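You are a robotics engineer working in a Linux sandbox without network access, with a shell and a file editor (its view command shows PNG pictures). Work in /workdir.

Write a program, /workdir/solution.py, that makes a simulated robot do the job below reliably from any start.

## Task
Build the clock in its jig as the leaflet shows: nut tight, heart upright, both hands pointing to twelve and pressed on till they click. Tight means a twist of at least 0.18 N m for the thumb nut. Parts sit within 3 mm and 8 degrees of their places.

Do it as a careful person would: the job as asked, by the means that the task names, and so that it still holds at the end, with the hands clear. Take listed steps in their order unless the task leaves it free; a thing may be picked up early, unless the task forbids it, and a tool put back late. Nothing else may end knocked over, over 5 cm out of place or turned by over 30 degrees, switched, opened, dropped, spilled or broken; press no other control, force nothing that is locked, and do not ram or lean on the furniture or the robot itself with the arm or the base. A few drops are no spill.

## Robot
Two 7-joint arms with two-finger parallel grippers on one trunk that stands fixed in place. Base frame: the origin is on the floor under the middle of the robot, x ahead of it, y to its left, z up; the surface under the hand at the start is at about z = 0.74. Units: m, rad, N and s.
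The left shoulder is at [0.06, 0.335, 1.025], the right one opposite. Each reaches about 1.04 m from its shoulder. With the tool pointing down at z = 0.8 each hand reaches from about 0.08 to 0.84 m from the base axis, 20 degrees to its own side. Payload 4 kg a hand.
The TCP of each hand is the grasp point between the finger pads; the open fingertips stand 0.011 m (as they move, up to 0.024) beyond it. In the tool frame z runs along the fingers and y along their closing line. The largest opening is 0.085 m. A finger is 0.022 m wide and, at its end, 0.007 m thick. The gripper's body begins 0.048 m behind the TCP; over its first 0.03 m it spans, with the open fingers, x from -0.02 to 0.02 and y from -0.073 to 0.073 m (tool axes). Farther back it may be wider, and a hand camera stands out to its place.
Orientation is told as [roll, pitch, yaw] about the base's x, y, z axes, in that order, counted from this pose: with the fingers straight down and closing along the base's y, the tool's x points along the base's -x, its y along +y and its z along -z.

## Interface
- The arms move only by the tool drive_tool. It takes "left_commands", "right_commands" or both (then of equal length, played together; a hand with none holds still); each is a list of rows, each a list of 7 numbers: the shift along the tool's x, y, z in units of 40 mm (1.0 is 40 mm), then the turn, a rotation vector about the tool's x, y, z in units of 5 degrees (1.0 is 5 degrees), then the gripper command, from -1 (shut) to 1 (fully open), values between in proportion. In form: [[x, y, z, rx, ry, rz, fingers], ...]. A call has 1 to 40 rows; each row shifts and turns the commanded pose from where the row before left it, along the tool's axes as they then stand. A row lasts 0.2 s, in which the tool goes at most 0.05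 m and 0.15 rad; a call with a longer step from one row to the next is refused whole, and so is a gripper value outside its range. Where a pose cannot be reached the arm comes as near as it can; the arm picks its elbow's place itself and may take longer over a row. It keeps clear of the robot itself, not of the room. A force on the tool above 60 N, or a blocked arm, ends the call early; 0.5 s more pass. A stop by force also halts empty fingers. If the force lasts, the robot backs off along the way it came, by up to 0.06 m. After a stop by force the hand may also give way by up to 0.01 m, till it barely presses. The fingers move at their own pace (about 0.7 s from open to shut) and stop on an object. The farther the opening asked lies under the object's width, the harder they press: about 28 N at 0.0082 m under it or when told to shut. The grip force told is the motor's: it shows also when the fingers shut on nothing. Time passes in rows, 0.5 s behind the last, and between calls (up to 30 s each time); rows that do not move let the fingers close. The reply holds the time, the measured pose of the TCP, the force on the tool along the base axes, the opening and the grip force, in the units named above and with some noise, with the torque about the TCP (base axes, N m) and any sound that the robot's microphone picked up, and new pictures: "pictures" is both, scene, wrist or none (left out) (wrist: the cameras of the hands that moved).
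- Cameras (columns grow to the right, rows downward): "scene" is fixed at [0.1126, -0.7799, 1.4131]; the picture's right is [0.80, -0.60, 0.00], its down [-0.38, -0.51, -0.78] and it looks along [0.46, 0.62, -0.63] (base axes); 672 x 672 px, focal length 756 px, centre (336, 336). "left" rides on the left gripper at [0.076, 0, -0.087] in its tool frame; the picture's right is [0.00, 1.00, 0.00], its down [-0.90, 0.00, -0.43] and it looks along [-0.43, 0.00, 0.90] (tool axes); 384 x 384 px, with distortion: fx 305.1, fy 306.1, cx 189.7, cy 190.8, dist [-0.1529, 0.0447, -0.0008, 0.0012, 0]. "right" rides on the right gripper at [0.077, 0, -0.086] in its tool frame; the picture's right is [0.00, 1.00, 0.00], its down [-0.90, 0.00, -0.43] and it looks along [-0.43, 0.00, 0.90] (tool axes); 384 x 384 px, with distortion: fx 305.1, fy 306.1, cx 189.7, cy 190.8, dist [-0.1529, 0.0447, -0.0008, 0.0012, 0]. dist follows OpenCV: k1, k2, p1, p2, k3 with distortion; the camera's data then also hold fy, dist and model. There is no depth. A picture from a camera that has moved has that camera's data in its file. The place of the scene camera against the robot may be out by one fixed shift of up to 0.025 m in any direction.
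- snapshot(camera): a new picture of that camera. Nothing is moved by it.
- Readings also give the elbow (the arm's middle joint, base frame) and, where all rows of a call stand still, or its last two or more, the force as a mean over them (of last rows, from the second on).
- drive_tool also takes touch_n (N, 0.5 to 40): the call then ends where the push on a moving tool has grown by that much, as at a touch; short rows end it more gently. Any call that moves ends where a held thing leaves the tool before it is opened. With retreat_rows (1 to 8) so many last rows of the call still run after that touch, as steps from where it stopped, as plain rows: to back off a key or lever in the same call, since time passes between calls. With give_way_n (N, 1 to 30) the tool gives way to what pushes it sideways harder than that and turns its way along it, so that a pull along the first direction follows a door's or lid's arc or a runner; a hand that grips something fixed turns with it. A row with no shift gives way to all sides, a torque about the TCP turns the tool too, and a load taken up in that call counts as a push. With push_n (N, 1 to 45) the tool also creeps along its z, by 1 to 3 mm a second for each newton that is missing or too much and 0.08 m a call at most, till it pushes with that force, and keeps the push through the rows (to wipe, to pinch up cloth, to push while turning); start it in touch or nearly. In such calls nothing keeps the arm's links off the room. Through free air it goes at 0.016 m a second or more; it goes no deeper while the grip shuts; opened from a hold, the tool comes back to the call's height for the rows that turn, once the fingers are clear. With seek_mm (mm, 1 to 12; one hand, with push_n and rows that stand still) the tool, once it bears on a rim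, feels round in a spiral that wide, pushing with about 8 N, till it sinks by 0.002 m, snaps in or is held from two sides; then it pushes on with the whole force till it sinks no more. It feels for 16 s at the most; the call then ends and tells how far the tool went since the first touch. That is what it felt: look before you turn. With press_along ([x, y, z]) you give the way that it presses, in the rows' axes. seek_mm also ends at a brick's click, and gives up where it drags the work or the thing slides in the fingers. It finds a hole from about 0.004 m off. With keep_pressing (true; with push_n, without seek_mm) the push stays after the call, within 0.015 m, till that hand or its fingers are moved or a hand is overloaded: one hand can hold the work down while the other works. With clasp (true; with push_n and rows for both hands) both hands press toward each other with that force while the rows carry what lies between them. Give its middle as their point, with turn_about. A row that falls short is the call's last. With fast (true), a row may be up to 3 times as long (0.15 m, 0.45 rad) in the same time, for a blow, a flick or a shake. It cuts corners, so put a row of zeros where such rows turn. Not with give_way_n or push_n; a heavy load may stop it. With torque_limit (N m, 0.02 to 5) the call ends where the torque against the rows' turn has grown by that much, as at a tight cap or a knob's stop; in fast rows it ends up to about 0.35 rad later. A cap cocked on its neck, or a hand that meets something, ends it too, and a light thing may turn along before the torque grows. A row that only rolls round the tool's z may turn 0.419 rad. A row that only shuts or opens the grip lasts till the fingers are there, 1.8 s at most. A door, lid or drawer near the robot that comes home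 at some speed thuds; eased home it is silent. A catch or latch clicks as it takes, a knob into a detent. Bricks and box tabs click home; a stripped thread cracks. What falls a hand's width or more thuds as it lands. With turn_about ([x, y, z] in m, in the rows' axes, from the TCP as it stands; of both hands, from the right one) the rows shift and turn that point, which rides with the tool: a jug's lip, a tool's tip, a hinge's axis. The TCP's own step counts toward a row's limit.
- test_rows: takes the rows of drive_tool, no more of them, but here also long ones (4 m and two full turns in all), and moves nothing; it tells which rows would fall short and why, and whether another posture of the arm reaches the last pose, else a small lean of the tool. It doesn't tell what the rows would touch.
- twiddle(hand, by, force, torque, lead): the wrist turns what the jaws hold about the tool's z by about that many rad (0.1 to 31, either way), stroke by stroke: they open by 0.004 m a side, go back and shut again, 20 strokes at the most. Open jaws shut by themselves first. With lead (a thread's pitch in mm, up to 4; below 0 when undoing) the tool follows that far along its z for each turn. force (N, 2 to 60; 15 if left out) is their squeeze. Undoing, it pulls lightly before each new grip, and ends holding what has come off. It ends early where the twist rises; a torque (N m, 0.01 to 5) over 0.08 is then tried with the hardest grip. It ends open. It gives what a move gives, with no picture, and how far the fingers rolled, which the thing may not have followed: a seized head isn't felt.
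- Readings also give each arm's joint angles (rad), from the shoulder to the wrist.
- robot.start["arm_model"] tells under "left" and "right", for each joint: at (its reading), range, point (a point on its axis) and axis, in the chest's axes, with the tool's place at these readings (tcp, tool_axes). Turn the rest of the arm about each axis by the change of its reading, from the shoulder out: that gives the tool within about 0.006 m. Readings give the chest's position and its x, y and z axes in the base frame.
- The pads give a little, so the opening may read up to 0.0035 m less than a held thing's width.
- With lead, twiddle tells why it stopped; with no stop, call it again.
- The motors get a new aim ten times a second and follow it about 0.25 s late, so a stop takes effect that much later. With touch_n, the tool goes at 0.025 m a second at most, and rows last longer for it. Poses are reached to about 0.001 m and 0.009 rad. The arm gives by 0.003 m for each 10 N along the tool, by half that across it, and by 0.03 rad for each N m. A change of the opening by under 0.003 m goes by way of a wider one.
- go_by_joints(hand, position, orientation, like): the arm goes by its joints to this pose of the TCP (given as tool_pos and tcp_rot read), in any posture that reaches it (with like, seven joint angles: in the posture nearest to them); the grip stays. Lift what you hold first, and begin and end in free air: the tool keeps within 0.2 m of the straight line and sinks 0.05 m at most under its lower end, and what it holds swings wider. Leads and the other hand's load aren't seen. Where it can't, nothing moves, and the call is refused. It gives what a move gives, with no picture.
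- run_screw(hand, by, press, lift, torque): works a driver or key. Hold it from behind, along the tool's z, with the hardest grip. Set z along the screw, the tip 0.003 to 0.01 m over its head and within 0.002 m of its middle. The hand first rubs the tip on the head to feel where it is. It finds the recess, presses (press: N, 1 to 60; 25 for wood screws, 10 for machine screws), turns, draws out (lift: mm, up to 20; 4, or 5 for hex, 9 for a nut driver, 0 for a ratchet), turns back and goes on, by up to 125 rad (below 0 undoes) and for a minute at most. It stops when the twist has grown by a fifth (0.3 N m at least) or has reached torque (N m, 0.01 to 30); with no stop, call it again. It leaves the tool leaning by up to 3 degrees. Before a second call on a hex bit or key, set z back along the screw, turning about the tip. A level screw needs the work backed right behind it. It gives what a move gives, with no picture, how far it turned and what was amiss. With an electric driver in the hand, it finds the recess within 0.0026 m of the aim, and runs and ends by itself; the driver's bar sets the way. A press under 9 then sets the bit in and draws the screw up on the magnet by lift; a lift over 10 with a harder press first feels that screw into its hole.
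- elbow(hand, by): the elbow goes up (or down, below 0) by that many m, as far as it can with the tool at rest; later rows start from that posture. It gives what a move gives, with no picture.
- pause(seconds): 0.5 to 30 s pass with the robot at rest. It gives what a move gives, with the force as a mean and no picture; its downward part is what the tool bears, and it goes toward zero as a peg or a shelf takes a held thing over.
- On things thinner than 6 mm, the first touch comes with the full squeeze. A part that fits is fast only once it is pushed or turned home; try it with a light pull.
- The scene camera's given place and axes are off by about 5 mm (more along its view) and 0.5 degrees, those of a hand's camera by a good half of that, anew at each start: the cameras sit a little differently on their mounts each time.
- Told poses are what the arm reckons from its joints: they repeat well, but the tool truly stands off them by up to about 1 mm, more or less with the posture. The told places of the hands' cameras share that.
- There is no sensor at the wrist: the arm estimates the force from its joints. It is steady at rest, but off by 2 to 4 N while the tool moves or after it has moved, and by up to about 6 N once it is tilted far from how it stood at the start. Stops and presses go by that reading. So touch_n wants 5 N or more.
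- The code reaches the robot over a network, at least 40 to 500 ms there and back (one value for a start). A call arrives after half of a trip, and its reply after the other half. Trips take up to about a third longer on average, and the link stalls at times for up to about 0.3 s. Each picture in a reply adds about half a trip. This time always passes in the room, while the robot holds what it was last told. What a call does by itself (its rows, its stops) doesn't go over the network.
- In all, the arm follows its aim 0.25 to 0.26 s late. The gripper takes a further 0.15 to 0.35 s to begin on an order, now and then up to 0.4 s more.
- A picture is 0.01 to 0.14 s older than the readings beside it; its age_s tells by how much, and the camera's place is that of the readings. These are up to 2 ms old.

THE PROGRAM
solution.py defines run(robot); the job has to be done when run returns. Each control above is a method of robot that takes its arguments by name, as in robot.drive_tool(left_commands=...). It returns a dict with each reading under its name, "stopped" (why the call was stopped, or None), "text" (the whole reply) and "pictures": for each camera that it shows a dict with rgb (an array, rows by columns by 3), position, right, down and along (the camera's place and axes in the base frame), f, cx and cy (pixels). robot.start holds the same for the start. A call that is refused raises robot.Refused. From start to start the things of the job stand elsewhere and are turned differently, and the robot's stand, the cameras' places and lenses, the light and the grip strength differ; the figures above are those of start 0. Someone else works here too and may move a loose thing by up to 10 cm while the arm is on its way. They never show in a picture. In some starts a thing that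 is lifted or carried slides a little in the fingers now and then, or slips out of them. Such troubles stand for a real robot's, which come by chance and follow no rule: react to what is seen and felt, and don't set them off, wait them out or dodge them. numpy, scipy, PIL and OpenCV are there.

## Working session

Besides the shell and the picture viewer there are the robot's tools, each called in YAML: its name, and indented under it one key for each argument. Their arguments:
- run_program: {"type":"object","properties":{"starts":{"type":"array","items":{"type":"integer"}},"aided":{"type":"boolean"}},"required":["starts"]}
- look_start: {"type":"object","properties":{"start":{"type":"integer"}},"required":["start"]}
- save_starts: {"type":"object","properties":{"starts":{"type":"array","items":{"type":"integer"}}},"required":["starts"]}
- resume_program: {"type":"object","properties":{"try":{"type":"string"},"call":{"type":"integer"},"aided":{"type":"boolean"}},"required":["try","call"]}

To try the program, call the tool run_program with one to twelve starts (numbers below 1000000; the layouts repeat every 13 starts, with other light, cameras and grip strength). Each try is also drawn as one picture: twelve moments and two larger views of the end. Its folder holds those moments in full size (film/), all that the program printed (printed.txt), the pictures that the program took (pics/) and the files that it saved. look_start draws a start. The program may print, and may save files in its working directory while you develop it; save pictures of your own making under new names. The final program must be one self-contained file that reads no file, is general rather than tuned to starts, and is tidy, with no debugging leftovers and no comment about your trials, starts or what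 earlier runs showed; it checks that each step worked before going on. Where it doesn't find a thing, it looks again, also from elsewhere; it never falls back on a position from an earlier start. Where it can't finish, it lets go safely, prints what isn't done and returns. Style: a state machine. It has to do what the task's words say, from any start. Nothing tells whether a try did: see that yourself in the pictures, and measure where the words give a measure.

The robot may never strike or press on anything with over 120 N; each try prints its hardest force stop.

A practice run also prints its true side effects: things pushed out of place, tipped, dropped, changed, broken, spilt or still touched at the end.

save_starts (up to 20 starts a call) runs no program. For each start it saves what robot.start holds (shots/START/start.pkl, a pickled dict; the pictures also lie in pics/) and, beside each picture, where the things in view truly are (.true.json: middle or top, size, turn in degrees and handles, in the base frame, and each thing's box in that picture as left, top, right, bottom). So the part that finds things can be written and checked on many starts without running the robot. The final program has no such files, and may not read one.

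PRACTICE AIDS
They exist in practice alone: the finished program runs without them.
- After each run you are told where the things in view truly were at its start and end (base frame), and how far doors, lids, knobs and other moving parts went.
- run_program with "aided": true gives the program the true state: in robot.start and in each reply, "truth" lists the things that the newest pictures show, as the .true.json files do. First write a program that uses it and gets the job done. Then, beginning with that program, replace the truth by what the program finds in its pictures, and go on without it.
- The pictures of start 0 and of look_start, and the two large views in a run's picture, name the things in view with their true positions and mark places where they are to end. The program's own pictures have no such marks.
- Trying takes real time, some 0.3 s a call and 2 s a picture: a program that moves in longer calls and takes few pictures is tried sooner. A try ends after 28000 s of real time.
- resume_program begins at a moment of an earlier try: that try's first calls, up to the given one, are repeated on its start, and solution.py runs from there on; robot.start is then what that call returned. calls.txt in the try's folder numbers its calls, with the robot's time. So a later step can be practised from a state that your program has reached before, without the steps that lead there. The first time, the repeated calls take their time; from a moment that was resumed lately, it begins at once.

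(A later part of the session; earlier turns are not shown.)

```bash
cd /workdir && cat src/35_fit.py src/40_bench.py
```

```text
def find_edges(view, shape, pose, reach, others=()):
    """Search the picture across each edge of the body, up to reach pixels to either side.

    Gives the body's edge points, the edges' normals in the picture, the pixels found and their weights.
    """
    eye = apply(inverse(pose), view.eye)
    spacing = max(1.5 * norm(eye) / view.focal[0], np.ptp(shape.points, axis=0).max() / 90)
    edge, fraction = shape.edges(eye, spacing)
    local = shape.on_edges(edge, fraction)
    seen = view.shows(apply(pose, local), others, reach + 2)
    edge, local = edge[seen], local[seen]
    if not len(edge):
        return local, np.zeros((0, 2)), np.zeros((0, 2)), np.zeros(0)
    pixels = view.project(apply(pose, local))
    step = 0.1 * MM * unit(shape.ends[edge, 1] - shape.ends[edge, 0])
    tangent = unit(view.project(apply(pose, local + step)) - pixels)
    normal = tangent[:, ::-1] * [1, -1]
    offsets = np.arange(-reach - 1.5, reach + 1.6, 0.5)
    profile = 0
    for aside in (-1, 0, 1):
        grid = np.float32(pixels[:, None] + normal[:, None] * offsets[:, None] + aside * tangent[:, None])
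        profile = profile + cv2.remap(view.rgb, grid[..., 0], grid[..., 1], cv2.INTER_CUBIC) / 3
    slope = np.linalg.norm(profile[:, 4:] - profile[:, :-4], axis=2)
    before, here, after, offsets = slope[:, :-2], slope[:, 1:-1], slope[:, 2:], offsets[3:-3]
    peaks = np.where((here >= before) & (here >= after), here, 0)
    best = np.arange(len(edge)), (peaks * np.exp(-0.5 * (offsets / reach) ** 2)).argmax(1)
    bend = np.minimum(before[best] - 2 * here[best] + after[best], -1e-6)
    offset = offsets[best[1]] + 0.5 * np.clip(0.5 * (before[best] - after[best]) / bend, -1, 1)
    return local, normal, pixels + normal * offset[:, None], np.clip((peaks[best] - 6) / 30, 0, 1)


def fit(shape, pose, views, slack, reaches=(5, 3, 2, 1.5), axes=None, others=(), mount=None):
    """Move a body until its edges lie on those in the views.

    slack is how far the pose may be out: mm along and degrees about the axes (the base's unless given).
    With mount, the camera's mount is fitted as well, in place. Gives the pose and the share of edges that agree.
    """
    axes = np.eye(3) if axes is None else axes
    pivot = apply(pose, shape.middle)
    scale = np.r_[np.multiply(slack, [MM] * 3 + [DEG] * 3), np.repeat([4 * MM, 0.35 * DEG], 3) * (mount is not None)]
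    loose = np.flatnonzero(scale)
    state = np.zeros(12)
    if mount is not None:
        state[6:] = mount / scale[6:]

    def moved(state):
        change = state * scale
        if mount is not None:
            for view in views:
                view.remount(change[6:])
        return frame(pivot + axes @ change[:3], spin(axes @ change[3:6])) @ frame(-pivot) @ pose

    def misses(state):
        now = moved(state)
        return np.concatenate([((view.project(apply(now, local)) - pixels) * normal).sum(1)
                               for view, (local, normal, pixels, _) in zip(views, found)])

    for reach in reaches:
        found = [find_edges(view, shape, moved(state), reach, others) for view in views]
        strength = np.concatenate([f[3] for f in found])
        if strength.sum() < 5:
            return pose, 0.0
        miss = misses(state)
        slopes = np.array([misses(state + 1e-3 * np.eye(12)[k]) - miss for k in loose]).T / 1e-3
        step = np.zeros(len(loose))
        for _ in range(5):
            weighted = slopes.T * strength / (1 + ((miss + slopes @ step) / (0.3 * reach)) ** 2)
            step = -np.linalg.solve(weighted @ slopes + np.eye(len(loose)), weighted @ miss + state[loose])
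        state[loose] += step
    agree = float(np.mean((np.abs(misses(state)) < 0.8) * np.minimum(3 * strength, 1)))
    if mount is not None:
        mount[:] = (state * scale)[6:]
    return moved(state), agree


def likeness(view, shape, pose, window=0):
    """How well the colours of a view match a small body: the overlap, 0 to 1, and the best pixel within the window."""
    paint = shape.paints[0]
    outlines = [view.project(apply(pose, corners)) for corners in shape.corners]
    margin = max(2, round(6 * MM * view.focal[0] / norm(view.eye - pose[:3, 3])))
    low = np.floor(np.vstack(outlines).min(0)).astype(int) - margin
    size = np.ceil(np.vstack(outlines).max(0)).astype(int) + margin - low
    centre = view.project(pose[:3, 3])
    if size.max() > view.size[0]:
        return 0.0, centre
    drawing = np.zeros(size[::-1], np.uint8)
    depth = [norm(apply(pose, corners.mean(0)) - view.eye) for corners in shape.corners]
    for index in np.argsort(depth)[::-1]:
        shade = {paint: 1, "wood": 2}.get(shape.paints[index], 3)
        cv2.fillConvexPoly(drawing, cv2.convexHull(np.int32((outlines[index] - low) * 16)), shade, cv2.LINE_8, 4)
    around = (cv2.distanceTransform(np.uint8(drawing == 0), cv2.DIST_L2, 3) <= margin) & (drawing == 0)
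    shift = np.float32([[1, 0, window - low[0]], [0, 1, window - low[1]]])
    own, wood, free = (cv2.warpAffine(mask, shift, tuple(map(int, size + 2 * window)))
                       for mask in (view.mask(paint), view.mask("wood"), view.mask(None)))

    def count(mask, region):
        return cv2.matchTemplate(mask, np.float32(region), cv2.TM_CCORR)

    hit = count(own, drawing == 1) + count(wood, drawing == 2) + count(free - own, drawing == 3)
    total = np.maximum(count(free, drawing > 0), 0.5 * (drawing > 0).sum()) + count(own, around)
    _, best, _, place = cv2.minMaxLoc(hit / (total + 1e-6))
    return best, centre + place - window


def rested(shape, turn, x, y, z):
    """The pose in which a body, so turned, lies on height z with its first piece over (x, y)."""
    middle = turn @ shape.middle
    return frame((x - middle[0], y - middle[1], z - (shape.points @ turn[2]).min()), turn)


def search_pose(part, views, spot, floors):
    """Find how a part lies near a spot, on one of the floors, from views of which the first looks down.

    Gives the pose, the likeness of the colours and the share of edges that agree.
    """
    shape, top = part.shape, views[0]
    window = round((8 * MM + 0.5 * np.ptp(shape.points, axis=0).max()) * top.focal[0] / (top.eye[2] - floors[0]))
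    trials = []
    for rest in part.rests:
        period = part.period if abs(rest[2, 2]) > 0.99 else TURN
        for yaw in np.arange(0, max(period, 1e-3) - 1e-6, 12 * DEG):
            pose = rested(shape, spin(Z * yaw) @ rest, *spot, np.mean(floors))
            trials.append((*likeness(top, shape, pose, window=window), pose))
    ranked = sorted(trials, key=lambda trial: -trial[0])[:40]
    trials = []
    for (score, pixel, pose), floor in itertools.product(ranked, floors):
        pose = frame(top.at_height(pixel, pose[2, 3] + floor - np.mean(floors)), pose[:3, :3])
        trials.append((score + sum(likeness(view, shape, pose, window=2)[0] for view in views[1:]), pose))
    trials.sort(key=lambda trial: -trial[0])
    results, tried = [], []
    for _, pose in trials:
        if len(tried) < 5 and all(part.difference(pose, other) > 28 * DEG for other in tried):
            tried.append(pose)
            pose, agree = settle(part, pose, views)
            score = np.mean([likeness(view, shape, pose)[0] for view in views])
            results.append((score + 0.3 * agree + 0.02 * (lean(pose) < DEG), pose, score, agree))
    _, pose, score, agree = max(results, key=lambda result: result[0])
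    gap = min((apply(pose, shape.points)[:, 2].min() - floor for floor in floors), key=abs)
    if abs(gap) < 4.5 * MM:
        pose, _ = fit(shape, frame(-gap * Z) @ pose, [top], (2, 2, 0, 0, 0, 0), (3, 2, 1.5))
    return pose, score, agree


def settle(part, pose, views):
    """Fit a resting part freely, then set it exactly level where it nearly is."""
    twist = 12 if part.period else 0
    pose, agree = fit(part.shape, pose, views, (3, 3, 2, 8, 8, twist), (4, 3, 2, 1.5), axes=None if twist else pose[:3, :3])
    for level in (0, 90 * DEG, 180 * DEG):
        if abs(lean(pose) - level) < 9 * DEG:
            middle = apply(pose, part.shape.middle)
            turn = spin(unit(np.cross(Z, pose[:3, 2])) * (level - lean(pose)))
            pose = frame(middle, turn) @ frame(-middle) @ pose
            pose, agree = fit(part.shape, pose, views, (2, 2, 1, 0, 0, 8), (2, 1.5))
    return pose, agree


def turned_to_holes(pose, views):
    """Turn a dial till its holes, the one for the pin too, lie on the darkest places of the views."""
    disc = np.vstack([ring(1.8, corners=6), [0, 0]])
    holes = np.array([hour_place(hour) for hour in range(12)] + [[-46, 0]] * 3)
    points = np.c_[(holes[:, None] + disc).reshape(-1, 2), np.full(len(holes) * len(disc), 10)] * MM
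    poses = [pose @ upright(0, 0, 0, yaw) for yaw in np.arange(360) * DEG]
    places = np.array([apply(turned, points) for turned in poses])
    darkness = 0
    for view in views:
        pixels = np.float32(view.project(places))
        dark = np.float32(np.clip(-view.tones[..., 2], 0, 0.8) * view.free)
        darkness = darkness + cv2.remap(dark, pixels[..., 0], pixels[..., 1], cv2.INTER_LINEAR).sum(1)
    return poses[darkness.argmax()]


def fit_dial(start, views, mount=None, tilt=0):
    """The pose of a dial that lies about as at the start, level unless some tilt is allowed, and the agreement."""
    slack = (12, 12, 1 + tilt, tilt, tilt, 0)
    pose, _ = fit(PLAIN_DIAL, start, views, slack, (16, 12, 8, 5, 3, 2), mount=mount)
    return fit(DIAL, turned_to_holes(pose, views), views, (3, 3, 1, tilt / 4, tilt / 4, 2), (4, 3, 2, 1.5), mount=mount)


def search_dial(views, table):
    """The pose of the dial, lying on the table or propped on something, and the agreement."""
    hub, best = views[0].largest(*WARM), (None, 0.0)
    starts = [(0, np.eye(3)), *itertools.product((14, 28, 44), tipped(range(0, 360, 60), (0, 13)))]
    for height, turn in starts if hub is not None else ():
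        start = frame(views[0].at_height(hub, table + (height + 19) * MM), turn) @ frame(-19 * MM * Z)
        best = max(best, fit_dial(start, views, tilt=8 if height else 0), key=lambda result: result[1])
        if best[1] > 0.8:
            break
    return best


def has_paint(view, part, pose):
    """Whether a view shows the part's own paint where it is taken to be; brass passes for any warm paint."""
    inside = cv2.erode(np.uint8(view.silhouette(part.shape, pose, [part.paint]) & view.free), np.ones((5, 5))) > 0
    tone = np.median(view.tones[inside], axis=0) if inside.any() else np.zeros(3)
    paint = min(set(PAINTS) - {"brass"}, key=lambda paint: paint_cost(tone, paint))
    return paint == part.paint or part.paint == "brass" and paint in WARM


def find_hold(part, hold, view):
    """How a part sits in the fingers now: its pose in the tool frame, and the agreement.

    It is taken to sit as it was gripped unless the view shows clearly that it has slid down or turned.
    """
    shape, held = part.shape, view.tool @ hold
    axes, pivot = spin(Z * (azimuth(view.tool[:3, 1]) - 90 * DEG)), apply(held, shape.middle)
    large, twisty = part.kind in ("movement", "dial"), part.kind in ("dial", "hand") or shape is HEART

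    def rated(pose, agree, bonus):
        return agree + (0.0 if part.kind == "dial" else likeness(view, shape, pose)[0]) + bonus, pose, agree

    pose, agree = fit(shape, held, [view], (0.4, 0.6, 0.3 * large, 0, 0.3 * large, 2 * twisty), (4, 3, 2, 1.5), axes=axes)
    results = [rated(pose, agree, 0.15 - 0.1 * max(0.0, norm(apply(pose, shape.middle) - pivot) / MM - 2))]
    for sink, pitch, twist in itertools.product((0, 4, 8, 12), (0, -10, 10), (0, -11, 11) if twisty else (0,)):
        turn = spin(axes[:, 1] * pitch * DEG) @ spin(held[:3, 2] * twist * DEG)
        start = frame(pivot - sink * MM * Z, turn) @ frame(-pivot) @ held
        slack = (1 if large else 0.1, 0.6, 3, large, 5 if large or pitch else 0, 6 * twisty)
        pose, agree = fit(shape, start, [view], slack, (10, 6, 3, 2, 1.5), axes=axes)
        sunk, turned = pivot[2] - apply(pose, shape.middle)[2], part.difference(pose, held)
        if sunk > -2 * MM and turned < 25 * DEG and (sunk > 2.5 * MM or turned > 4 * DEG):
            results.append(rated(pose, agree, -0.06 * bool(pitch)))
    _, pose, agree = max(results, key=lambda result: result[0])
    return inverse(view.tool) @ pose, agree

# ---------------------------------------------------------------- the table

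class Bench:
    """A map of the paints on the table in 1 mm cells, and the bodies known to stand on it."""

    CORNER, CELLS = np.array([0.15, -0.9]), np.array([1000, 1600])
    PLANE = 12 * MM         # height at which pictures are laid on the map
    LOOSE = 25 * MM         # no small loose part is taller
    TALL = 65 * MM          # nor is the movement, or a dial that is propped on something
    FLAT = 14 * MM          # no loose wooden plate is taller

    def __init__(self, top):
        self.top = top
        self.jig = self.leaflet = None
        self.built = {}     # the pose of each part that is in the clock
        self.tallest = self.TALL
        self.wipe()

    def wipe(self):
        self.labels = np.full(self.CELLS, -1, np.int8)
        self.slant = np.full(self.CELLS, np.inf, np.float32)
        self.distances = None

    def cell(self, points):
        cells = np.clip(np.round((np.asarray(points)[..., :2] - self.CORNER) / MM).astype(int), 0, self.CELLS - 1)
        return cells[..., 0], cells[..., 1]

    def place(self, cells):
        return self.CORNER + np.asarray(cells) * MM

    def bodies(self, but=None):
        """The jig and the parts in it, as shapes with poses."""
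        return [(JIG, self.jig)] + [(part.shape, pose) for part, pose in self.built.items() if part is not but]

    def add(self, view, without=(), grace=0.35):
        """Lay a view on the map where it looks down about as steeply as the one before."""
        labels = view.labels.copy()

        def cover(shape, pose, label, paints=None):
            labels[(cv2.dilate(np.uint8(view.silhouette(shape, pose, paints)), np.ones((7, 7))) > 0) & view.free] = label

        if self.leaflet is not None:
            cover(LEAFLET, self.leaflet, -1)
            for shape, pose in self.bodies():
                cover(shape, pose, LABEL["wood"], set(shape.paints) - {"wood"})
        for shape, pose in without:
            cover(shape, pose, LABEL["table"])
        height = view.eye[2] - self.top - self.PLANE
        (i0, i1), (j0, j1) = self.cell(view.eye + np.array([[-0.8], [0.8]]) * height)
        grid = self.place(np.stack(np.mgrid[i0:i1 + 1, j0:j1 + 1], -1))
        pixels = np.float32(view.project(np.dstack([grid, np.full(grid.shape[:2], self.top + self.PLANE)])))
        seen = cv2.remap(np.float32(labels), pixels[..., 0], pixels[..., 1], cv2.INTER_NEAREST, borderValue=-1)
        slant = np.linalg.norm(grid - view.eye[:2], axis=2) / height
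        window = np.s_[i0:i1 + 1, j0:j1 + 1]
        newer = (seen >= 0) & (slant < np.minimum(self.slant[window] + grace, 0.8))
        self.labels[window][newer], self.slant[window][newer] = seen[newer], slant[newer]
        self.distances = None

    def erase(self, shape, pose):
        """Take a body off the map."""
        mask = np.zeros(self.CELLS, np.uint8)
        for corners in shape.corners:
            cv2.fillConvexPoly(mask, cv2.convexHull(np.int32(np.c_[self.cell(apply(pose, corners))][:, ::-1])), 1)
        self.labels[cv2.dilate(mask, np.ones((13, 13))) > 0] = LABEL["table"]
        self.distances = None

    def painted(self, *paints):
        return np.uint8(np.isin(self.labels, [LABEL[paint] for paint in paints]))

    def find_plate(self, shape, period):
        """Where the map best shows a large wooden body standing free: (score, pose)."""
        step, reach = 4, 30
        wood, table, white, yellow = (cv2.resize(np.float32(self.painted(*paints)), None, fx=1 / step, fy=1 / step,
                                                 interpolation=cv2.INTER_AREA)
                                      for paints in (("wood",), ("table",), ("white",), WARM))
        best = (-1.0, None)
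        for yaw in np.arange(-period / 2, period / 2 + 1e-6, 4 * DEG):
            drawing = np.zeros((2 * reach + 1,) * 2, np.uint8)
            for paint, corners in zip(shape.paints, shape.corners):
                outline = (corners @ spin(Z * yaw).T)[:, 1::-1] / (step * MM) + reach
                shade = {"wood": 1, "white": 2, "yellow": 3}.get(paint, 1)
                cv2.fillConvexPoly(drawing, cv2.convexHull(np.int32(outline * 16)), shade, cv2.LINE_8, 4)
            around = (cv2.dilate(drawing, np.ones((7, 7))) > 0) & (drawing == 0)
            terms = [(wood, drawing == 1, 2.0), (white, drawing == 2, 0.5), (yellow, drawing == 3, 0.5), (table, around, 1.0)]
            terms = [term for term in terms if term[1].any()]
            score = sum(cv2.filter2D(mask, -1, np.float32(region) * weight / region.sum()) for mask, region, weight in terms)
            _, peak, _, (j, i) = cv2.minMaxLoc(score / sum(term[2] for term in terms))
            if peak > best[0]:
                best = peak, upright(*self.place((np.array([i, j]) + 0.5) * step), self.top, yaw)
        return best

    def spots(self, part):
        """Places where the map shows the part's paint, those most like it first."""
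        family = WARM if part.paint in WARM else (part.paint,)
        mask = cv2.morphologyEx(self.painted(*family), cv2.MORPH_OPEN, np.ones((5, 5)))
        count, blobs, stats, middles = cv2.connectedComponentsWithStats(mask)
        size = np.ptp(part.shape.points[:, :2], axis=0).max() / MM
        found = []
        for number in range(1, count):
            j, i, width, height, area = stats[number]
            window = np.s_[max(i - 8, 0):i + height + 8, max(j - 8, 0):j + width + 8]
            blob, labels = blobs[window] == number, self.labels[window]
            beside = labels[(cv2.dilate(np.uint8(blob), np.ones((13, 13))) > 0) & ~blob & (labels >= 0)]
            if not 60 < area < 9000 or not len(beside) or np.mean(beside == LABEL["table"]) < 0.2 > np.mean(beside == LABEL["wood"]):
                continue
            length = 2 * cv2.minEnclosingCircle(np.float32(np.argwhere(blob)))[1]
            doubt = abs(math.log(length / (size + 5))) + 0.3 * (1 - np.mean(labels[blob] == LABEL[part.paint]))
            if doubt < 0.75:
                found.append((doubt + 0.3 * np.mean(beside != LABEL["table"]), self.place(middles[number][::-1])))
        return [place for _, place in sorted(found, key=lambda spot: spot[0])]

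    def floors(self, spot):
        """Heights of the surfaces on which something near a spot may lie."""
        i, j = self.cell(spot)
        off_centre = norm(spot - self.jig[:2, 3]) / MM
        if off_centre < 100 and len(self.built) >= 2:
            heights = [36.3] + [45.6] * int(off_centre < 35) + [0] * int(off_centre > 90)
        elif off_centre < 105:
            heights = [0, 10, 20, 26]
        else:
            wood = np.mean(self.labels[max(i - 25, 0):i + 26, max(j - 25, 0):j + 26] == LABEL["wood"])
            heights = [0] + [10, 14] * int(wood > 0.25)
        return [self.top + height * MM for height in heights]

    def room(self):
        """Distance of each cell from the loose parts, and from flat wooden things."""
        if self.distances is None:
            loose = np.uint8((self.labels > LABEL["white"]) & (self.labels != LABEL["wood"]))
            flat = cv2.circle(self.painted("wood"), tuple(map(int, self.cell(self.jig[:2, 3])))[::-1], 125, 0, -1)
            self.distances = [cv2.distanceTransform(1 - cv2.morphologyEx(mask, cv2.MORPH_OPEN, np.ones((4, 4))),
                                                    cv2.DIST_L2, 5) * MM for mask in (loose, flat)]
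        return self.distances

    def open_spots(self, radius, near, shoulder):
        """Places in the open and in easy reach of a shoulder, for something of that radius: (cost, place)."""
        other = cv2.morphologyEx(1 - self.painted("table"), cv2.MORPH_OPEN, np.ones((5, 5)))
        places = np.mgrid[0.36:0.74:0.01, -0.62:0.2:0.01].reshape(2, -1).T
        room = np.minimum(cv2.distanceTransform(1 - other, cv2.DIST_L2, 5)[self.cell(places)] * MM,
                          np.linalg.norm(places - self.jig[:2, 3], axis=1) - 0.11) - radius
        cost = (20 * np.maximum(0.06 - room, 0) + 200 * np.maximum(0.02 - room, 0) + 1.5 * np.linalg.norm(places - near, axis=1)
                + 30 * np.maximum(np.abs(np.linalg.norm(places - shoulder[:2], axis=1) - 0.53) - 0.1, 0))
        spots = []
        for _ in range(6):
            spots.append((cost.min(), places[cost.argmin()]))
            cost = np.where(np.linalg.norm(places - spots[-1][1], axis=1) < 0.08, np.inf, cost)
        return spots

    def clearance(self, points, enough):
        """How near the points come to anything on the table; a gap that is enough counts as wide
        toward the table and toward bodies whose place is known well."""
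        height, cells = points[:, 2] - self.top, self.cell(points)
        gap = height.min()
        for shape, pose in self.bodies():
            local = apply(inverse(pose), points)
            near = ((local > shape.points.min(0) - 0.01) & (local < shape.points.max(0) + 0.01)).all(1)
            if near.any():
                gap = min(gap, shape.gaps(local[near]).min())
        loose, flat = self.room()
        return min(gap * 0.008 / enough, np.maximum(loose[cells], height - self.LOOSE).min(),
                   np.maximum(flat[cells], (height - self.FLAT) * 0.008 / enough).min(),
                   BEHIND_LEAFLET.gaps(apply(inverse(self.leaflet), points)).min() - 0.004)

    def headroom(self, points):
        """How far the points are above everything, taken broadly, and from the leaflet."""
        if self.jig is None:
            return points[:, 2].min() - self.top - 0.2
        skyline = np.full(len(points), self.top + self.tallest)
        for shape, pose in self.bodies():
            near = np.linalg.norm(points[:, :2] - pose[:2, 3], axis=1) < shape.radius + 0.025
            skyline[near] = np.maximum(skyline[near], pose[2, 3] + shape.points[:, 2].max())
        return min((points[:, 2] - skyline).min(), BEHIND_LEAFLET.gaps(apply(inverse(self.leaflet), points)).min())
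```

```bash
cd /workdir && cat src/50_arm.py src/60_plan.py
```

```text
# ---------------------------------------------------------------- the arms
# A stance is [x, y, z, yaw, tilt] of the tool. Its closing line is always level, a tilt above zero
# raises the camera's side, and the yaw is unwrapped so that it follows the last joint.

DOWN = np.diag([-1.0, 1.0, -1.0])
CAMERA = np.array([0.0765, 0, -0.0865])
CAMERA_TILT = 25.5 * DEG        # with this tilt the camera looks straight down
WIDE = 0.085
SHUT = 0.0
EMPTY = np.zeros((0, 3))


class Trouble(Exception):
    """Something did not go as planned."""


def tool_pose(stance):
    x, y, z, yaw, tilt = stance
    c, s, ct, st = math.cos(yaw), math.sin(yaw), math.cos(tilt), math.sin(tilt)
    return np.array([[-c * ct, -s, -c * st, x], [-s * ct, c, -s * st, y], [st, 0, -ct, z], [0, 0, 0, 1]])


def raised(stance, height):
    return stance + np.array([0, 0, height, 0, 0])


def hull_points(x0, x1, y0, y1, z0, z1, spacing):
    """Points on the surface of a box; sizes in mm."""
    axes = [np.linspace(a, b, math.ceil(abs(b - a) / spacing) + 1) for a, b in ((x0, x1), (y0, y1), (z0, z1))]
    grid = np.stack(np.meshgrid(*axes), -1).reshape(-1, 3)
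    return grid[((grid == [x0, y0, z0]) | (grid == [x1, y1, z1])).any(1)] * MM


@cache
def hand_points(opening):
    """Points that wrap the fingers, the gripper's body, the wrist and the camera, in the tool frame."""
    half, tip = opening / 2 / MM, finger_tip(opening) / MM
    finger = np.vstack([hull_points(-11, 11, half, half + 7.5, tip - 12, tip, 6),
                        hull_points(-11, 11, half, half + 14, tip - 36, tip - 14, 11),
                        hull_points(-15, 15, half, half + 30, tip - 56, tip - 37, 15)])
    camera = hull_points(-24, 24, -24, 24, -30, 3, 16) @ spin(-Y * CAMERA_TILT).T + CAMERA
    wrist = [np.c_[ring(48, corners=12), np.full(12, z)] * MM for z in range(-300, -75, 30)]
    return np.vstack([finger, finger * [1, -1, 1], camera, *wrist, hull_points(-20, 20, -73, 73, -78, -48, 20),
                      hull_points(45, 90, -48, 48, -195, -150, 45), hull_points(-75, -45, -25, 25, -150, -100, 25)])


class Arm:
    def __init__(self, robot, side, bench):
        self.robot, self.side, self.bench = robot, side, bench
        self.sign = 1 if side == "left" else -1
        model = robot.start["arm_model"][side]
        shoulder, elbow, wrist = (np.array(model["point"][joint]) for joint in (1, 3, 5))
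        self.shoulder = np.array(robot.start["chest position"]) + shoulder @ np.array(robot.start["chest axes"])
        self.upper, self.fore, self.hand = norm(elbow - shoulder), norm(wrist - elbow), norm(model["tcp"] - wrist)
        self.mount = np.zeros(6)
        self.asked = WIDE
        self.shyness = 0.3 * (side == "left")
        self.load = EMPTY       # points of what is carried, in the tool frame
        self.held = 0.0         # the opening with which it was taken
        self.clicked = False
        self.read(robot.start)
        self.aim, self.stance, self.doubt = self.tool.copy(), self.actual(), 1.0
        self.home = np.array([0.36, self.sign * 0.52, 1.02, self.sign * 200 * DEG, 0])

    def read(self, reply):
        self.reply = reply
        self.tool = frame(reply[self.side + "_tool_pos"],
                          Rotation.from_euler("xyz", reply[self.side + "_tcp_rot"]).as_matrix() @ DOWN)
        self.opening = reply[self.side + "_opening"]
        self.clicked |= re.search(r"heard:.*(snap|click)", reply.get("text", "")) is not None

    def actual(self):
        return self.stance_of(self.tool, -self.sign * self.reply[self.side + "_joint angles"][6])

    def stance_of(self, tool, twist=0.0):
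        """The stance of a tool pose, with the last joint within half a turn of a twist."""
        yaw, tilt = azimuth(tool[:3, 1]) - 90 * DEG, math.atan2(tool[2, 0], -tool[2, 2])
        middle = azimuth(tool[:3, 3] - self.hand * tool[:3, 2] - self.shoulder) + self.sign * 180 * DEG + twist
        return np.r_[tool[:3, 3], middle + wrap(yaw - middle), tilt]

    def strain(self, stance):
        """How awkward a stance is for the arm: 0 is easy, and from 1 on it is out of reach."""
        tool = tool_pose(stance)
        span = tool[:3, 3] - self.hand * tool[:3, 2] - self.shoulder
        length, bearing = norm(span), azimuth(span)
        spare = self.upper + self.fore - length
        if spare < 0.006 or norm(span[:2]) < 0.24 or tool[0, 3] < 0.22:
            return math.inf
        slope = math.asin(span[2] / length) - math.acos((self.fore ** 2 + length ** 2 - self.upper ** 2) / (2 * self.fore * length))
        forearm = math.cos(slope) * heading(bearing) + math.sin(slope) * Z
        bend = math.acos(np.clip(forearm @ tool[:3, 2], -1, 1))
        twist = stance[3] - bearing - self.sign * 180 * DEG
        swerve = math.asin(np.clip(tool[:3, 2] @ heading(bearing + 90 * DEG) / max(math.sin(bend), 0.5), -1, 1))
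        return max(0.0, (0.04 - spare) / 0.034, (0.36 - length) / 0.07, (bend - 90 * DEG) / (22 * DEG),
                   (abs(twist) + 0.7 * abs(swerve) - 110 * DEG) / (55 * DEG))

    def points(self, stance, opening=None):
        opening = round(max(self.asked, self.opening) if opening is None else opening, 3)
        return apply(tool_pose(stance), np.vstack([hand_points(opening), self.load]))

    def free(self, stance, margin, most):
        return self.strain(stance) < most and self.bench.headroom(self.points(stance)) >= margin

    def above(self, stance, least):
        """The lowest free stance that is at least so far above another."""
        for height in np.arange(least, 0.15, 0.005):
            if self.bench.headroom(self.points(raised(stance, height))) >= 0.01:
                break
        return raised(stance, height)

    def drive(self, stances, opening=None, still=0, picture=False, **options):
        """Send the tool through stances, a row each, and then stand still for some rows."""
        if opening is not None:
            self.asked = opening
        grip = float(np.clip(2 * self.asked / WIDE - 1, -1, 1))
        rows, before = [], self.aim.copy()
        for stance in stances:
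            step = inverse(self.aim) @ tool_pose(stance)
            rows.append([*map(float, step[:3, 3] / 0.04), *map(float, spin_vector(step[:3, :3]) / (5 * DEG)), grip])
            self.aim, self.stance = tool_pose(stance), np.array(stance)
        rows += [[0.0] * 6 + [grip]] * still
        while rows:
            batch, rows = rows[:40], rows[40:]
            self.read(self.robot.drive_tool(**{self.side + "_commands": batch}, **options,
                                            pictures="wrist" if picture and not rows else "none"))
            if self.reply["stopped"]:
                break
        if len(self.load) and (self.opening < self.held - 5 * MM or "left the tool" in (self.reply["stopped"] or "")):
            self.load = EMPTY
            self.resync()
            raise Trouble("it slipped out of the fingers")
        miss = self.tool[:3, 3] - self.aim[:3, 3]
        if self.reply["stopped"] or "push_n" in options or norm(miss) > 12 * MM:
            self.resync()
            return False
        distance = norm(before[:3, 3] - self.aim[:3, 3])
        if distance > 2 * MM:
            # The aim is reckoned from the landings, each a little off it; it is the less sure the longer the way.
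            self.doubt = 1 - 1 / (1 + self.doubt + (distance / 0.08) ** 2)
            self.aim[:3, 3] += self.doubt * miss
            self.stance[:3] = self.aim[:3, 3]
        return True

    def resync(self):
        """Take the tool's place as the aim, after a call that ended elsewhere than asked."""
        stance = self.actual()
        turned = norm(spin_vector(self.aim[:3, :3].T @ self.tool[:3, :3])) > 0.02
        self.aim = frame(self.tool[:3, 3], (self.tool if turned else self.aim)[:3, :3])
        self.stance, self.doubt = (stance if turned else np.r_[stance[:3], self.stance[3:]]), 10.0

    def line(self, goal, step=0.03, turn=0.1):
        """Stances on the straight way to a goal, easing in and out."""
        return eased([self.stance, goal], step, turn)

    def grip(self, opening):
        self.drive([], opening, still=1)

    def lower(self, goal, near=2 * MM):
        """Go down slowly to a stance or to a touch that is felt twice; tells whether it came near the stance."""
        for _ in range(4):
            before = self.tool[2, 3]
            self.drive(self.line(goal, 4 * MM), touch_n=6)
            if self.tool[2, 3] - goal[2] < near or before - self.tool[2, 3] < 1.5 * MM:
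                break
        return self.tool[2, 3] - goal[2] < near

    def press(self, force, **options):
        """Push straight down."""
        self.drive([], still=4, push_n=force, press_along=[float(v) for v in -self.aim[2, :3]], **options)

    def twiddle(self, angle, torque):
        """Turn what lies between the fingers; tells whether it took the torque and turned no farther."""
        self.read(self.robot.twiddle(hand=self.side, by=angle, force=15, torque=torque))
        self.resync()
        return "rose to the torque" in (self.reply["stopped"] or "") and abs(self.reply["fingers rolled"]) < 0.15

    def rise(self, least, picture=False):
        """Go straight up until the hand and its load are above everything."""
        if not self.drive(self.line(self.above(self.stance, least), 0.012), still=int(picture), picture=picture):
            raise Trouble(f"the {self.side} hand does not come up: {self.reply['stopped']}")

    def route(self, goal):
        """Stances on a way to a goal that stays in reach and low, but above everything."""
        change = goal - self.stance
        share = np.linspace(0, 1, 8 + round(norm(change[:3]) / 0.02 + norm(change[3:]) / 0.25))[:, None]
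        direct = self.stance + change * share
        arch = np.minimum(1, 5 * np.minimum(share, 1 - share))
        inward = unit(self.shoulder[:2] + [0.38, 0] - direct[:, :2])
        margin = min(0.008, *(self.bench.headroom(self.points(end)) - 2 * MM for end in (self.stance, goal)))
        most = max(1, self.strain(self.stance) + 0.05)
        apart = np.abs(share - share.T) * len(share)
        for pull in (0, 0.03, 0.07, -0.06, 0.12, 0.2):
            way = direct + arch * np.c_[inward * pull, np.zeros((len(share), 3))]
            for _ in range(3):
                lack = np.array([margin - self.bench.headroom(self.points(stance)) for stance in way])
                if lack.max() <= 0:
                    break
                way[1:-1, 2] += np.maximum(np.where(lack > 0, lack + 2 * MM, 0) - 0.012 * np.maximum(apart - 1, 0), 0).max(1)[1:-1]
            if all(self.free(stance, margin, most) for stance in way[1:-1]):
                return way
        return None

    def travel(self, goal, opening=None, picture=False):
        way = self.route(goal)
        if way is None:
            hub = np.r_[self.shoulder[:2] + [0.42, -self.sign * 0.1], 0.96, (self.stance[3] + goal[3]) / 2, 0]
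            way = self.route(hub)
            if way is None or not self.drive(eased(way)) or (way := self.route(goal)) is None:
                raise Trouble(f"the {self.side} arm finds no way")
        pace = (0.022, 0.11) if len(self.load) else (0.042, 0.135)
        if not self.drive(eased(way, *pace), opening, still=int(picture), picture=picture):
            raise Trouble(f"the {self.side} arm stopped on its way: {self.reply['stopped']}")
        return self.view() if picture else None

    def view(self):
        return View(self.reply["pictures"][self.side], self.tool, self.opening, self.mount)

    def viewpoint(self, target, distance, twist=0.0, tilt=CAMERA_TILT):
        """The free stance nearest to the wanted twist and tilt from which the camera looks at a target."""
        ahead = azimuth(target - self.shoulder) + self.sign * 180 * DEG
        changes = itertools.product(range(-120, 121, 15), range(-45, 46, 5), (0, 0.03, 0.07))
        for turn, tip, back in sorted(changes, key=lambda c: abs(c[0]) / 6 + abs(c[1]) + 300 * c[2]):
            stance = np.array([0, 0, 0, ahead + twist + turn * DEG, tilt + tip * DEG])
            sight = CAMERA + spin(-Y * (CAMERA_TILT - 3 * DEG)) @ Z * (distance + back)
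            stance[:3] = target - tool_pose(stance)[:3, :3] @ sight
            if self.free(stance, 0.015, 0.85):
                return stance, abs(turn) / 6 + abs(tip) + 300 * back
        return None, math.inf

    def look(self, target, distance, twist=0.0, tilt=CAMERA_TILT):
        stance, _ = self.viewpoint(target, distance, twist, tilt)
        if stance is None:
            raise Trouble(f"the {self.side} arm cannot look at {np.round(target, 2)}")
        return self.travel(stance, None if len(self.load) else WIDE, picture=True)


def eased(way, step=0.03, turn=0.1):
    """Stances along a way, no more than a step and a turn apart, starting and ending slowly."""
    way = np.array(way)
    legs = np.diff(way, axis=0)
    rows = np.r_[0, np.cumsum(np.maximum(np.linalg.norm(legs[:, :3], axis=1) / step,
                                         np.linalg.norm(legs[:, 3:], axis=1) / turn) + 1e-9)]
    count = math.ceil(rows[-1]) + 2
    pace = np.minimum(np.minimum(np.arange(count) + 0.7, count - 0.3 - np.arange(count)) / 2, 1)
    marks = np.cumsum(pace) / pace.sum() * rows[-1]
    return np.array([np.interp(marks, rows, column) for column in way.T]).T


# ---------------------------------------------------------------- planning

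PAD = 11 * MM               # half the width of a finger
ABOVE_FLOOR = 1.6 * MM      # the fingertips stay so far above what lies under them
TILTS = np.array([-35, -25, -12, 0, 12, 22, 32, 42, 55, 65]) * DEG


@dataclass
class Move:
    """How a part is to be taken and where it is to be put."""

    cost: float
    arm: Arm
    grip: Grip
    grasp: np.ndarray       # the stance in which the fingers close
    hold: np.ndarray        # the part's pose in the tool frame
    width: float
    put_tilt: float
    final: bool             # whether it goes to its seat or onto the table
    opening: float = WIDE
    put: np.ndarray = None  # the stance in which the fingers open again


def closing_yaws(grip, pose):
    """Yaws of the tool whose closing line crosses a part as the grip wants it."""
    if grip.angle is not None:
        lines = [pose[:3, :3] @ heading(grip.angle * DEG)]
    elif abs(pose[2, 2]) > 0.997:
        lines = [heading(angle * DEG) for angle in range(0, 180, 15)]
    else:
        lines = [unit(np.cross(Z, pose[:3, 2]))]
    return [azimuth(line) + side * 90 * DEG for line in lines if abs(line[2]) < 0.3 for side in (1, -1)]


def upright_tilt(turn):
    """The tool's tilt at which a part, so turned in the tool frame, stands upright."""
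    return math.atan2(turn[0, 2], -turn[2, 2])


def pad_places(part, grip, turn, tilt, put_tilt, final):
    """Ways to set the pads on a part that is so turned in the tool frame: (cost, its origin there, its width).

    The fingertips keep off what lies under them when it is taken, and when it is seated or stood up.
    """
    low, high = part.span(grip, turn)
    touch = np.c_[np.tile(grip.anchor, (24, 1)), np.linspace(*grip.band, 24)] * MM @ turn.T
    middle = touch.mean(0)
    floors = []
    for angle, putting in [(tilt, False), (put_tilt, True)][:1 + (final or part.kind == "peg")]:
        up = [math.sin(angle), 0, -math.cos(angle)] @ turn
        sunk = final if putting else up[2] > 0.99
        under = grip.band[0] * MM if sunk else (part.shape.points @ up).min()
        floors.append((math.sin(angle), math.cos(angle), under + ABOVE_FLOOR))
    for offset in (0, -3, 3, -6, 6):
        x = middle[0] + offset * MM
        tip = min(middle[2] + 9 * MM, *((x * s - PAD * abs(s) - floor) / c for s, c, floor in floors))
        share = np.mean((np.abs(touch[:, 0] - x) < PAD - 2 * MM) & (touch[:, 2] < tip))
        if share * np.ptp(grip.band) > 5:
            origin = np.array([-x, -(low + high) / 2, finger_tip(high - low) - tip])
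            yield 2.5 * max(0, 0.85 - share) + 0.04 * abs(offset) + 1.5 * (not grip.seats), origin, high - low


def placing(arm, hold, goal, yaw, tilt):
    """The stance of that yaw and tilt which brings the origin of a held part to a point."""
    tool = tool_pose([0, 0, 0, yaw, tilt])
    tool[:3, 3] = goal - tool[:3, :3] @ hold[:3, 3]
    return arm.stance_of(tool)


def seatings(arm, part, hold, seat):
    """All stances that bring a held part to its seat."""
    tilt = upright_tilt(hold)
    yaw = azimuth(seat[:3, 0]) - azimuth((tool_pose([0, 0, 0, 0, tilt]) @ hold)[:3, 0])
    return [placing(arm, hold, seat[:3, 3], yaw + turn, tilt) for turn in np.arange(0, TURN - 0.01, part.period or 15 * DEG)]


def effort(arm, stance):
    """The cost of working in a stance; infinite if it, or the way up from it, is out of reach."""
    strain = max(arm.strain(stance), arm.strain(raised(stance, 0.06)))
    twist = stance[3] - azimuth(stance[:3] - arm.shoulder) - arm.sign * 180 * DEG
    return 1.5 * strain ** 2 + 0.06 * twist ** 2 + 0.6 * stance[4] ** 2 if strain < 0.97 else math.inf


class Planner:
    """Chooses the arm and the stances with which a part is taken and put."""

    def __init__(self, arms, bench):
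        self.arms, self.bench = arms, bench
        self.failed = []    # stances in which taking something went wrong

    def crowding(self, stance, opening):
        """The cost of the hand's nearness to other things in a stance."""
        gap = self.bench.clearance(apply(tool_pose(raised(stance, 2.5 * MM)), hand_points(round(opening, 3))), 3.5 * MM)
        return 0.0 if gap > 0.008 else 12 * ((0.008 - gap) / 0.008) ** 4

    def grasps(self, part, pose, final):
        """The ways to take a part, as moves that have no end yet."""
        for grip in part.grips:
            for yaw, tilt in itertools.product(closing_yaws(grip, pose) if grip.seats or not final else (), TILTS):
                axes = tool_pose([0, 0, 0, yaw, tilt])[:3, :3]
                turn = axes.T @ pose[:3, :3]
                for more, put_tilt in self.put_tilts(part, turn, final):
                    for cost, origin, width in pad_places(part, grip, turn, tilt, put_tilt, final):
                        for arm in self.arms:
                            grasp = arm.stance_of(frame(pose[:3, 3] - axes @ origin, axes))
                            again = sum(norm(grasp[:2] - old[:2]) < 0.02 and norm(wrap(grasp[3:] - old[3:])) < 0.3
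                                        for old in self.failed)
                            yield Move(cost + more + effort(arm, grasp) + arm.shyness + 2 * again,
                                       arm, grip, grasp, frame(origin, turn), width, put_tilt, final)

    @staticmethod
    def put_tilts(part, turn, final):
        """Tilts with which a part, so turned in the tool frame, may be put, and the cost of what is then left to do."""
        standing = upright_tilt(turn)
        if final:
            return [(0, standing)] if part.tilts[0] - 5 < standing / DEG < part.tilts[1] + 5 else []
        options = []
        for cost, wanted, basin in ((0, standing, part.basin), (4, standing + 90 * DEG, 12), (4, standing - 90 * DEG, 12)):
            tilt = np.clip(wrap(wanted), TILTS[0] - 3 * DEG, TILTS[-1])
            if abs(wrap(wanted - tilt)) < basin * DEG:
                options.append((cost + 2 * abs(wrap(wanted - tilt)), tilt))
        return options

    def table_puts(self, part, move, spots):
        """Stances that set a held part down at one of the spots, with their costs."""
        arm, hand = move.arm, hand_points(round(move.width + 6 * MM, 3))
        for yaw in np.arange(12) * 30 * DEG:
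            tool = tool_pose([0, 0, 0, yaw, move.put_tilt])
            pose = tool @ move.hold
            fall = max(0.0, apply(pose, part.shape.points)[:, 2].min() - apply(tool, hand)[:, 2].min() + MM)
            for cost, spot in spots if fall < (MM if part.kind == "peg" else 15 * MM) else ():
                goal = rested(part.shape, pose[:3, :3], *spot, self.bench.top + fall)
                stance = placing(arm, move.hold, goal[:3, 3], yaw, move.put_tilt)
                bearing = azimuth(goal[:3, 3] - self.arms[0].shoulder)
                if lean(goal) > 60 * DEG:
                    cost += 2 * wrap(azimuth(-goal[:3, 2]) - bearing) ** 2
                elif part.kind in ("movement", "hand"):
                    cost += 0.3 * wrap(azimuth(goal[:3, 0]) - bearing) ** 2
                yield cost + effort(arm, stance) + 50 * fall, stance

    def best_put(self, move, puts, limit):
        """The cheapest of the puts with the room for the hand counted in, if it costs less than the limit."""
        best = None
        for cost, put in sorted(puts, key=lambda option: option[0]):
            if cost >= limit:
                break
            cost += self.crowding(put, move.width + 6 * MM)
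            if cost < limit:
                best, limit = (cost, put), cost - 0.05
        return best

    def cheapest(self, part, moves, puts, limit):
        best = None
        for move in sorted(moves, key=lambda move: move.cost):
            if move.cost >= limit:
                break
            crowding, move.opening = min((self.crowding(move.grasp, opening) + extra, opening) for opening, extra in
                                         ((min(move.width + 9 * MM, WIDE), 0.0), (move.width + 5 * MM, 0.3)))
            move.cost += crowding
            if move.cost >= limit or gripper_shape(round(move.opening, 3)).gaps(apply(move.hold, part.shape.wire)).min() < MM:
                continue
            if option := self.best_put(move, puts(move), limit - move.cost):
                move.cost, move.put = move.cost + option[0], option[1]
                best, limit = move, move.cost - 0.1
        return best

    def to_seat(self, part, pose, seat, limit):
        """The best way to bring a part straight to its seat, if there is one."""
        def puts(move):
            return [(effort(move.arm, stance), stance) for stance in seatings(move.arm, part, move.hold, seat)]

        return self.cheapest(part, self.grasps(part, pose, True), puts, limit)

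    def to_table(self, part, pose, limit):
        """The best way to set a part down in the open, nearer to upright or handier than it lies now."""
        spots = self.bench.open_spots(part.shape.radius, pose[:2, 3], self.arms[0].shoulder)
        return self.cheapest(part, self.grasps(part, pose, False), lambda move: self.table_puts(part, move, spots), limit)

    def unload(self, part, move):
        """The best stance in which to set down a part that is in the hand, if there is one."""
        move.put_tilt = np.clip(upright_tilt(move.hold), TILTS[0], TILTS[-1])
        spots = self.bench.open_spots(part.shape.radius, move.arm.stance[:2], self.arms[0].shoulder)
        option = self.best_put(move, self.table_puts(part, move, spots), 50)
        return option and option[1]
```

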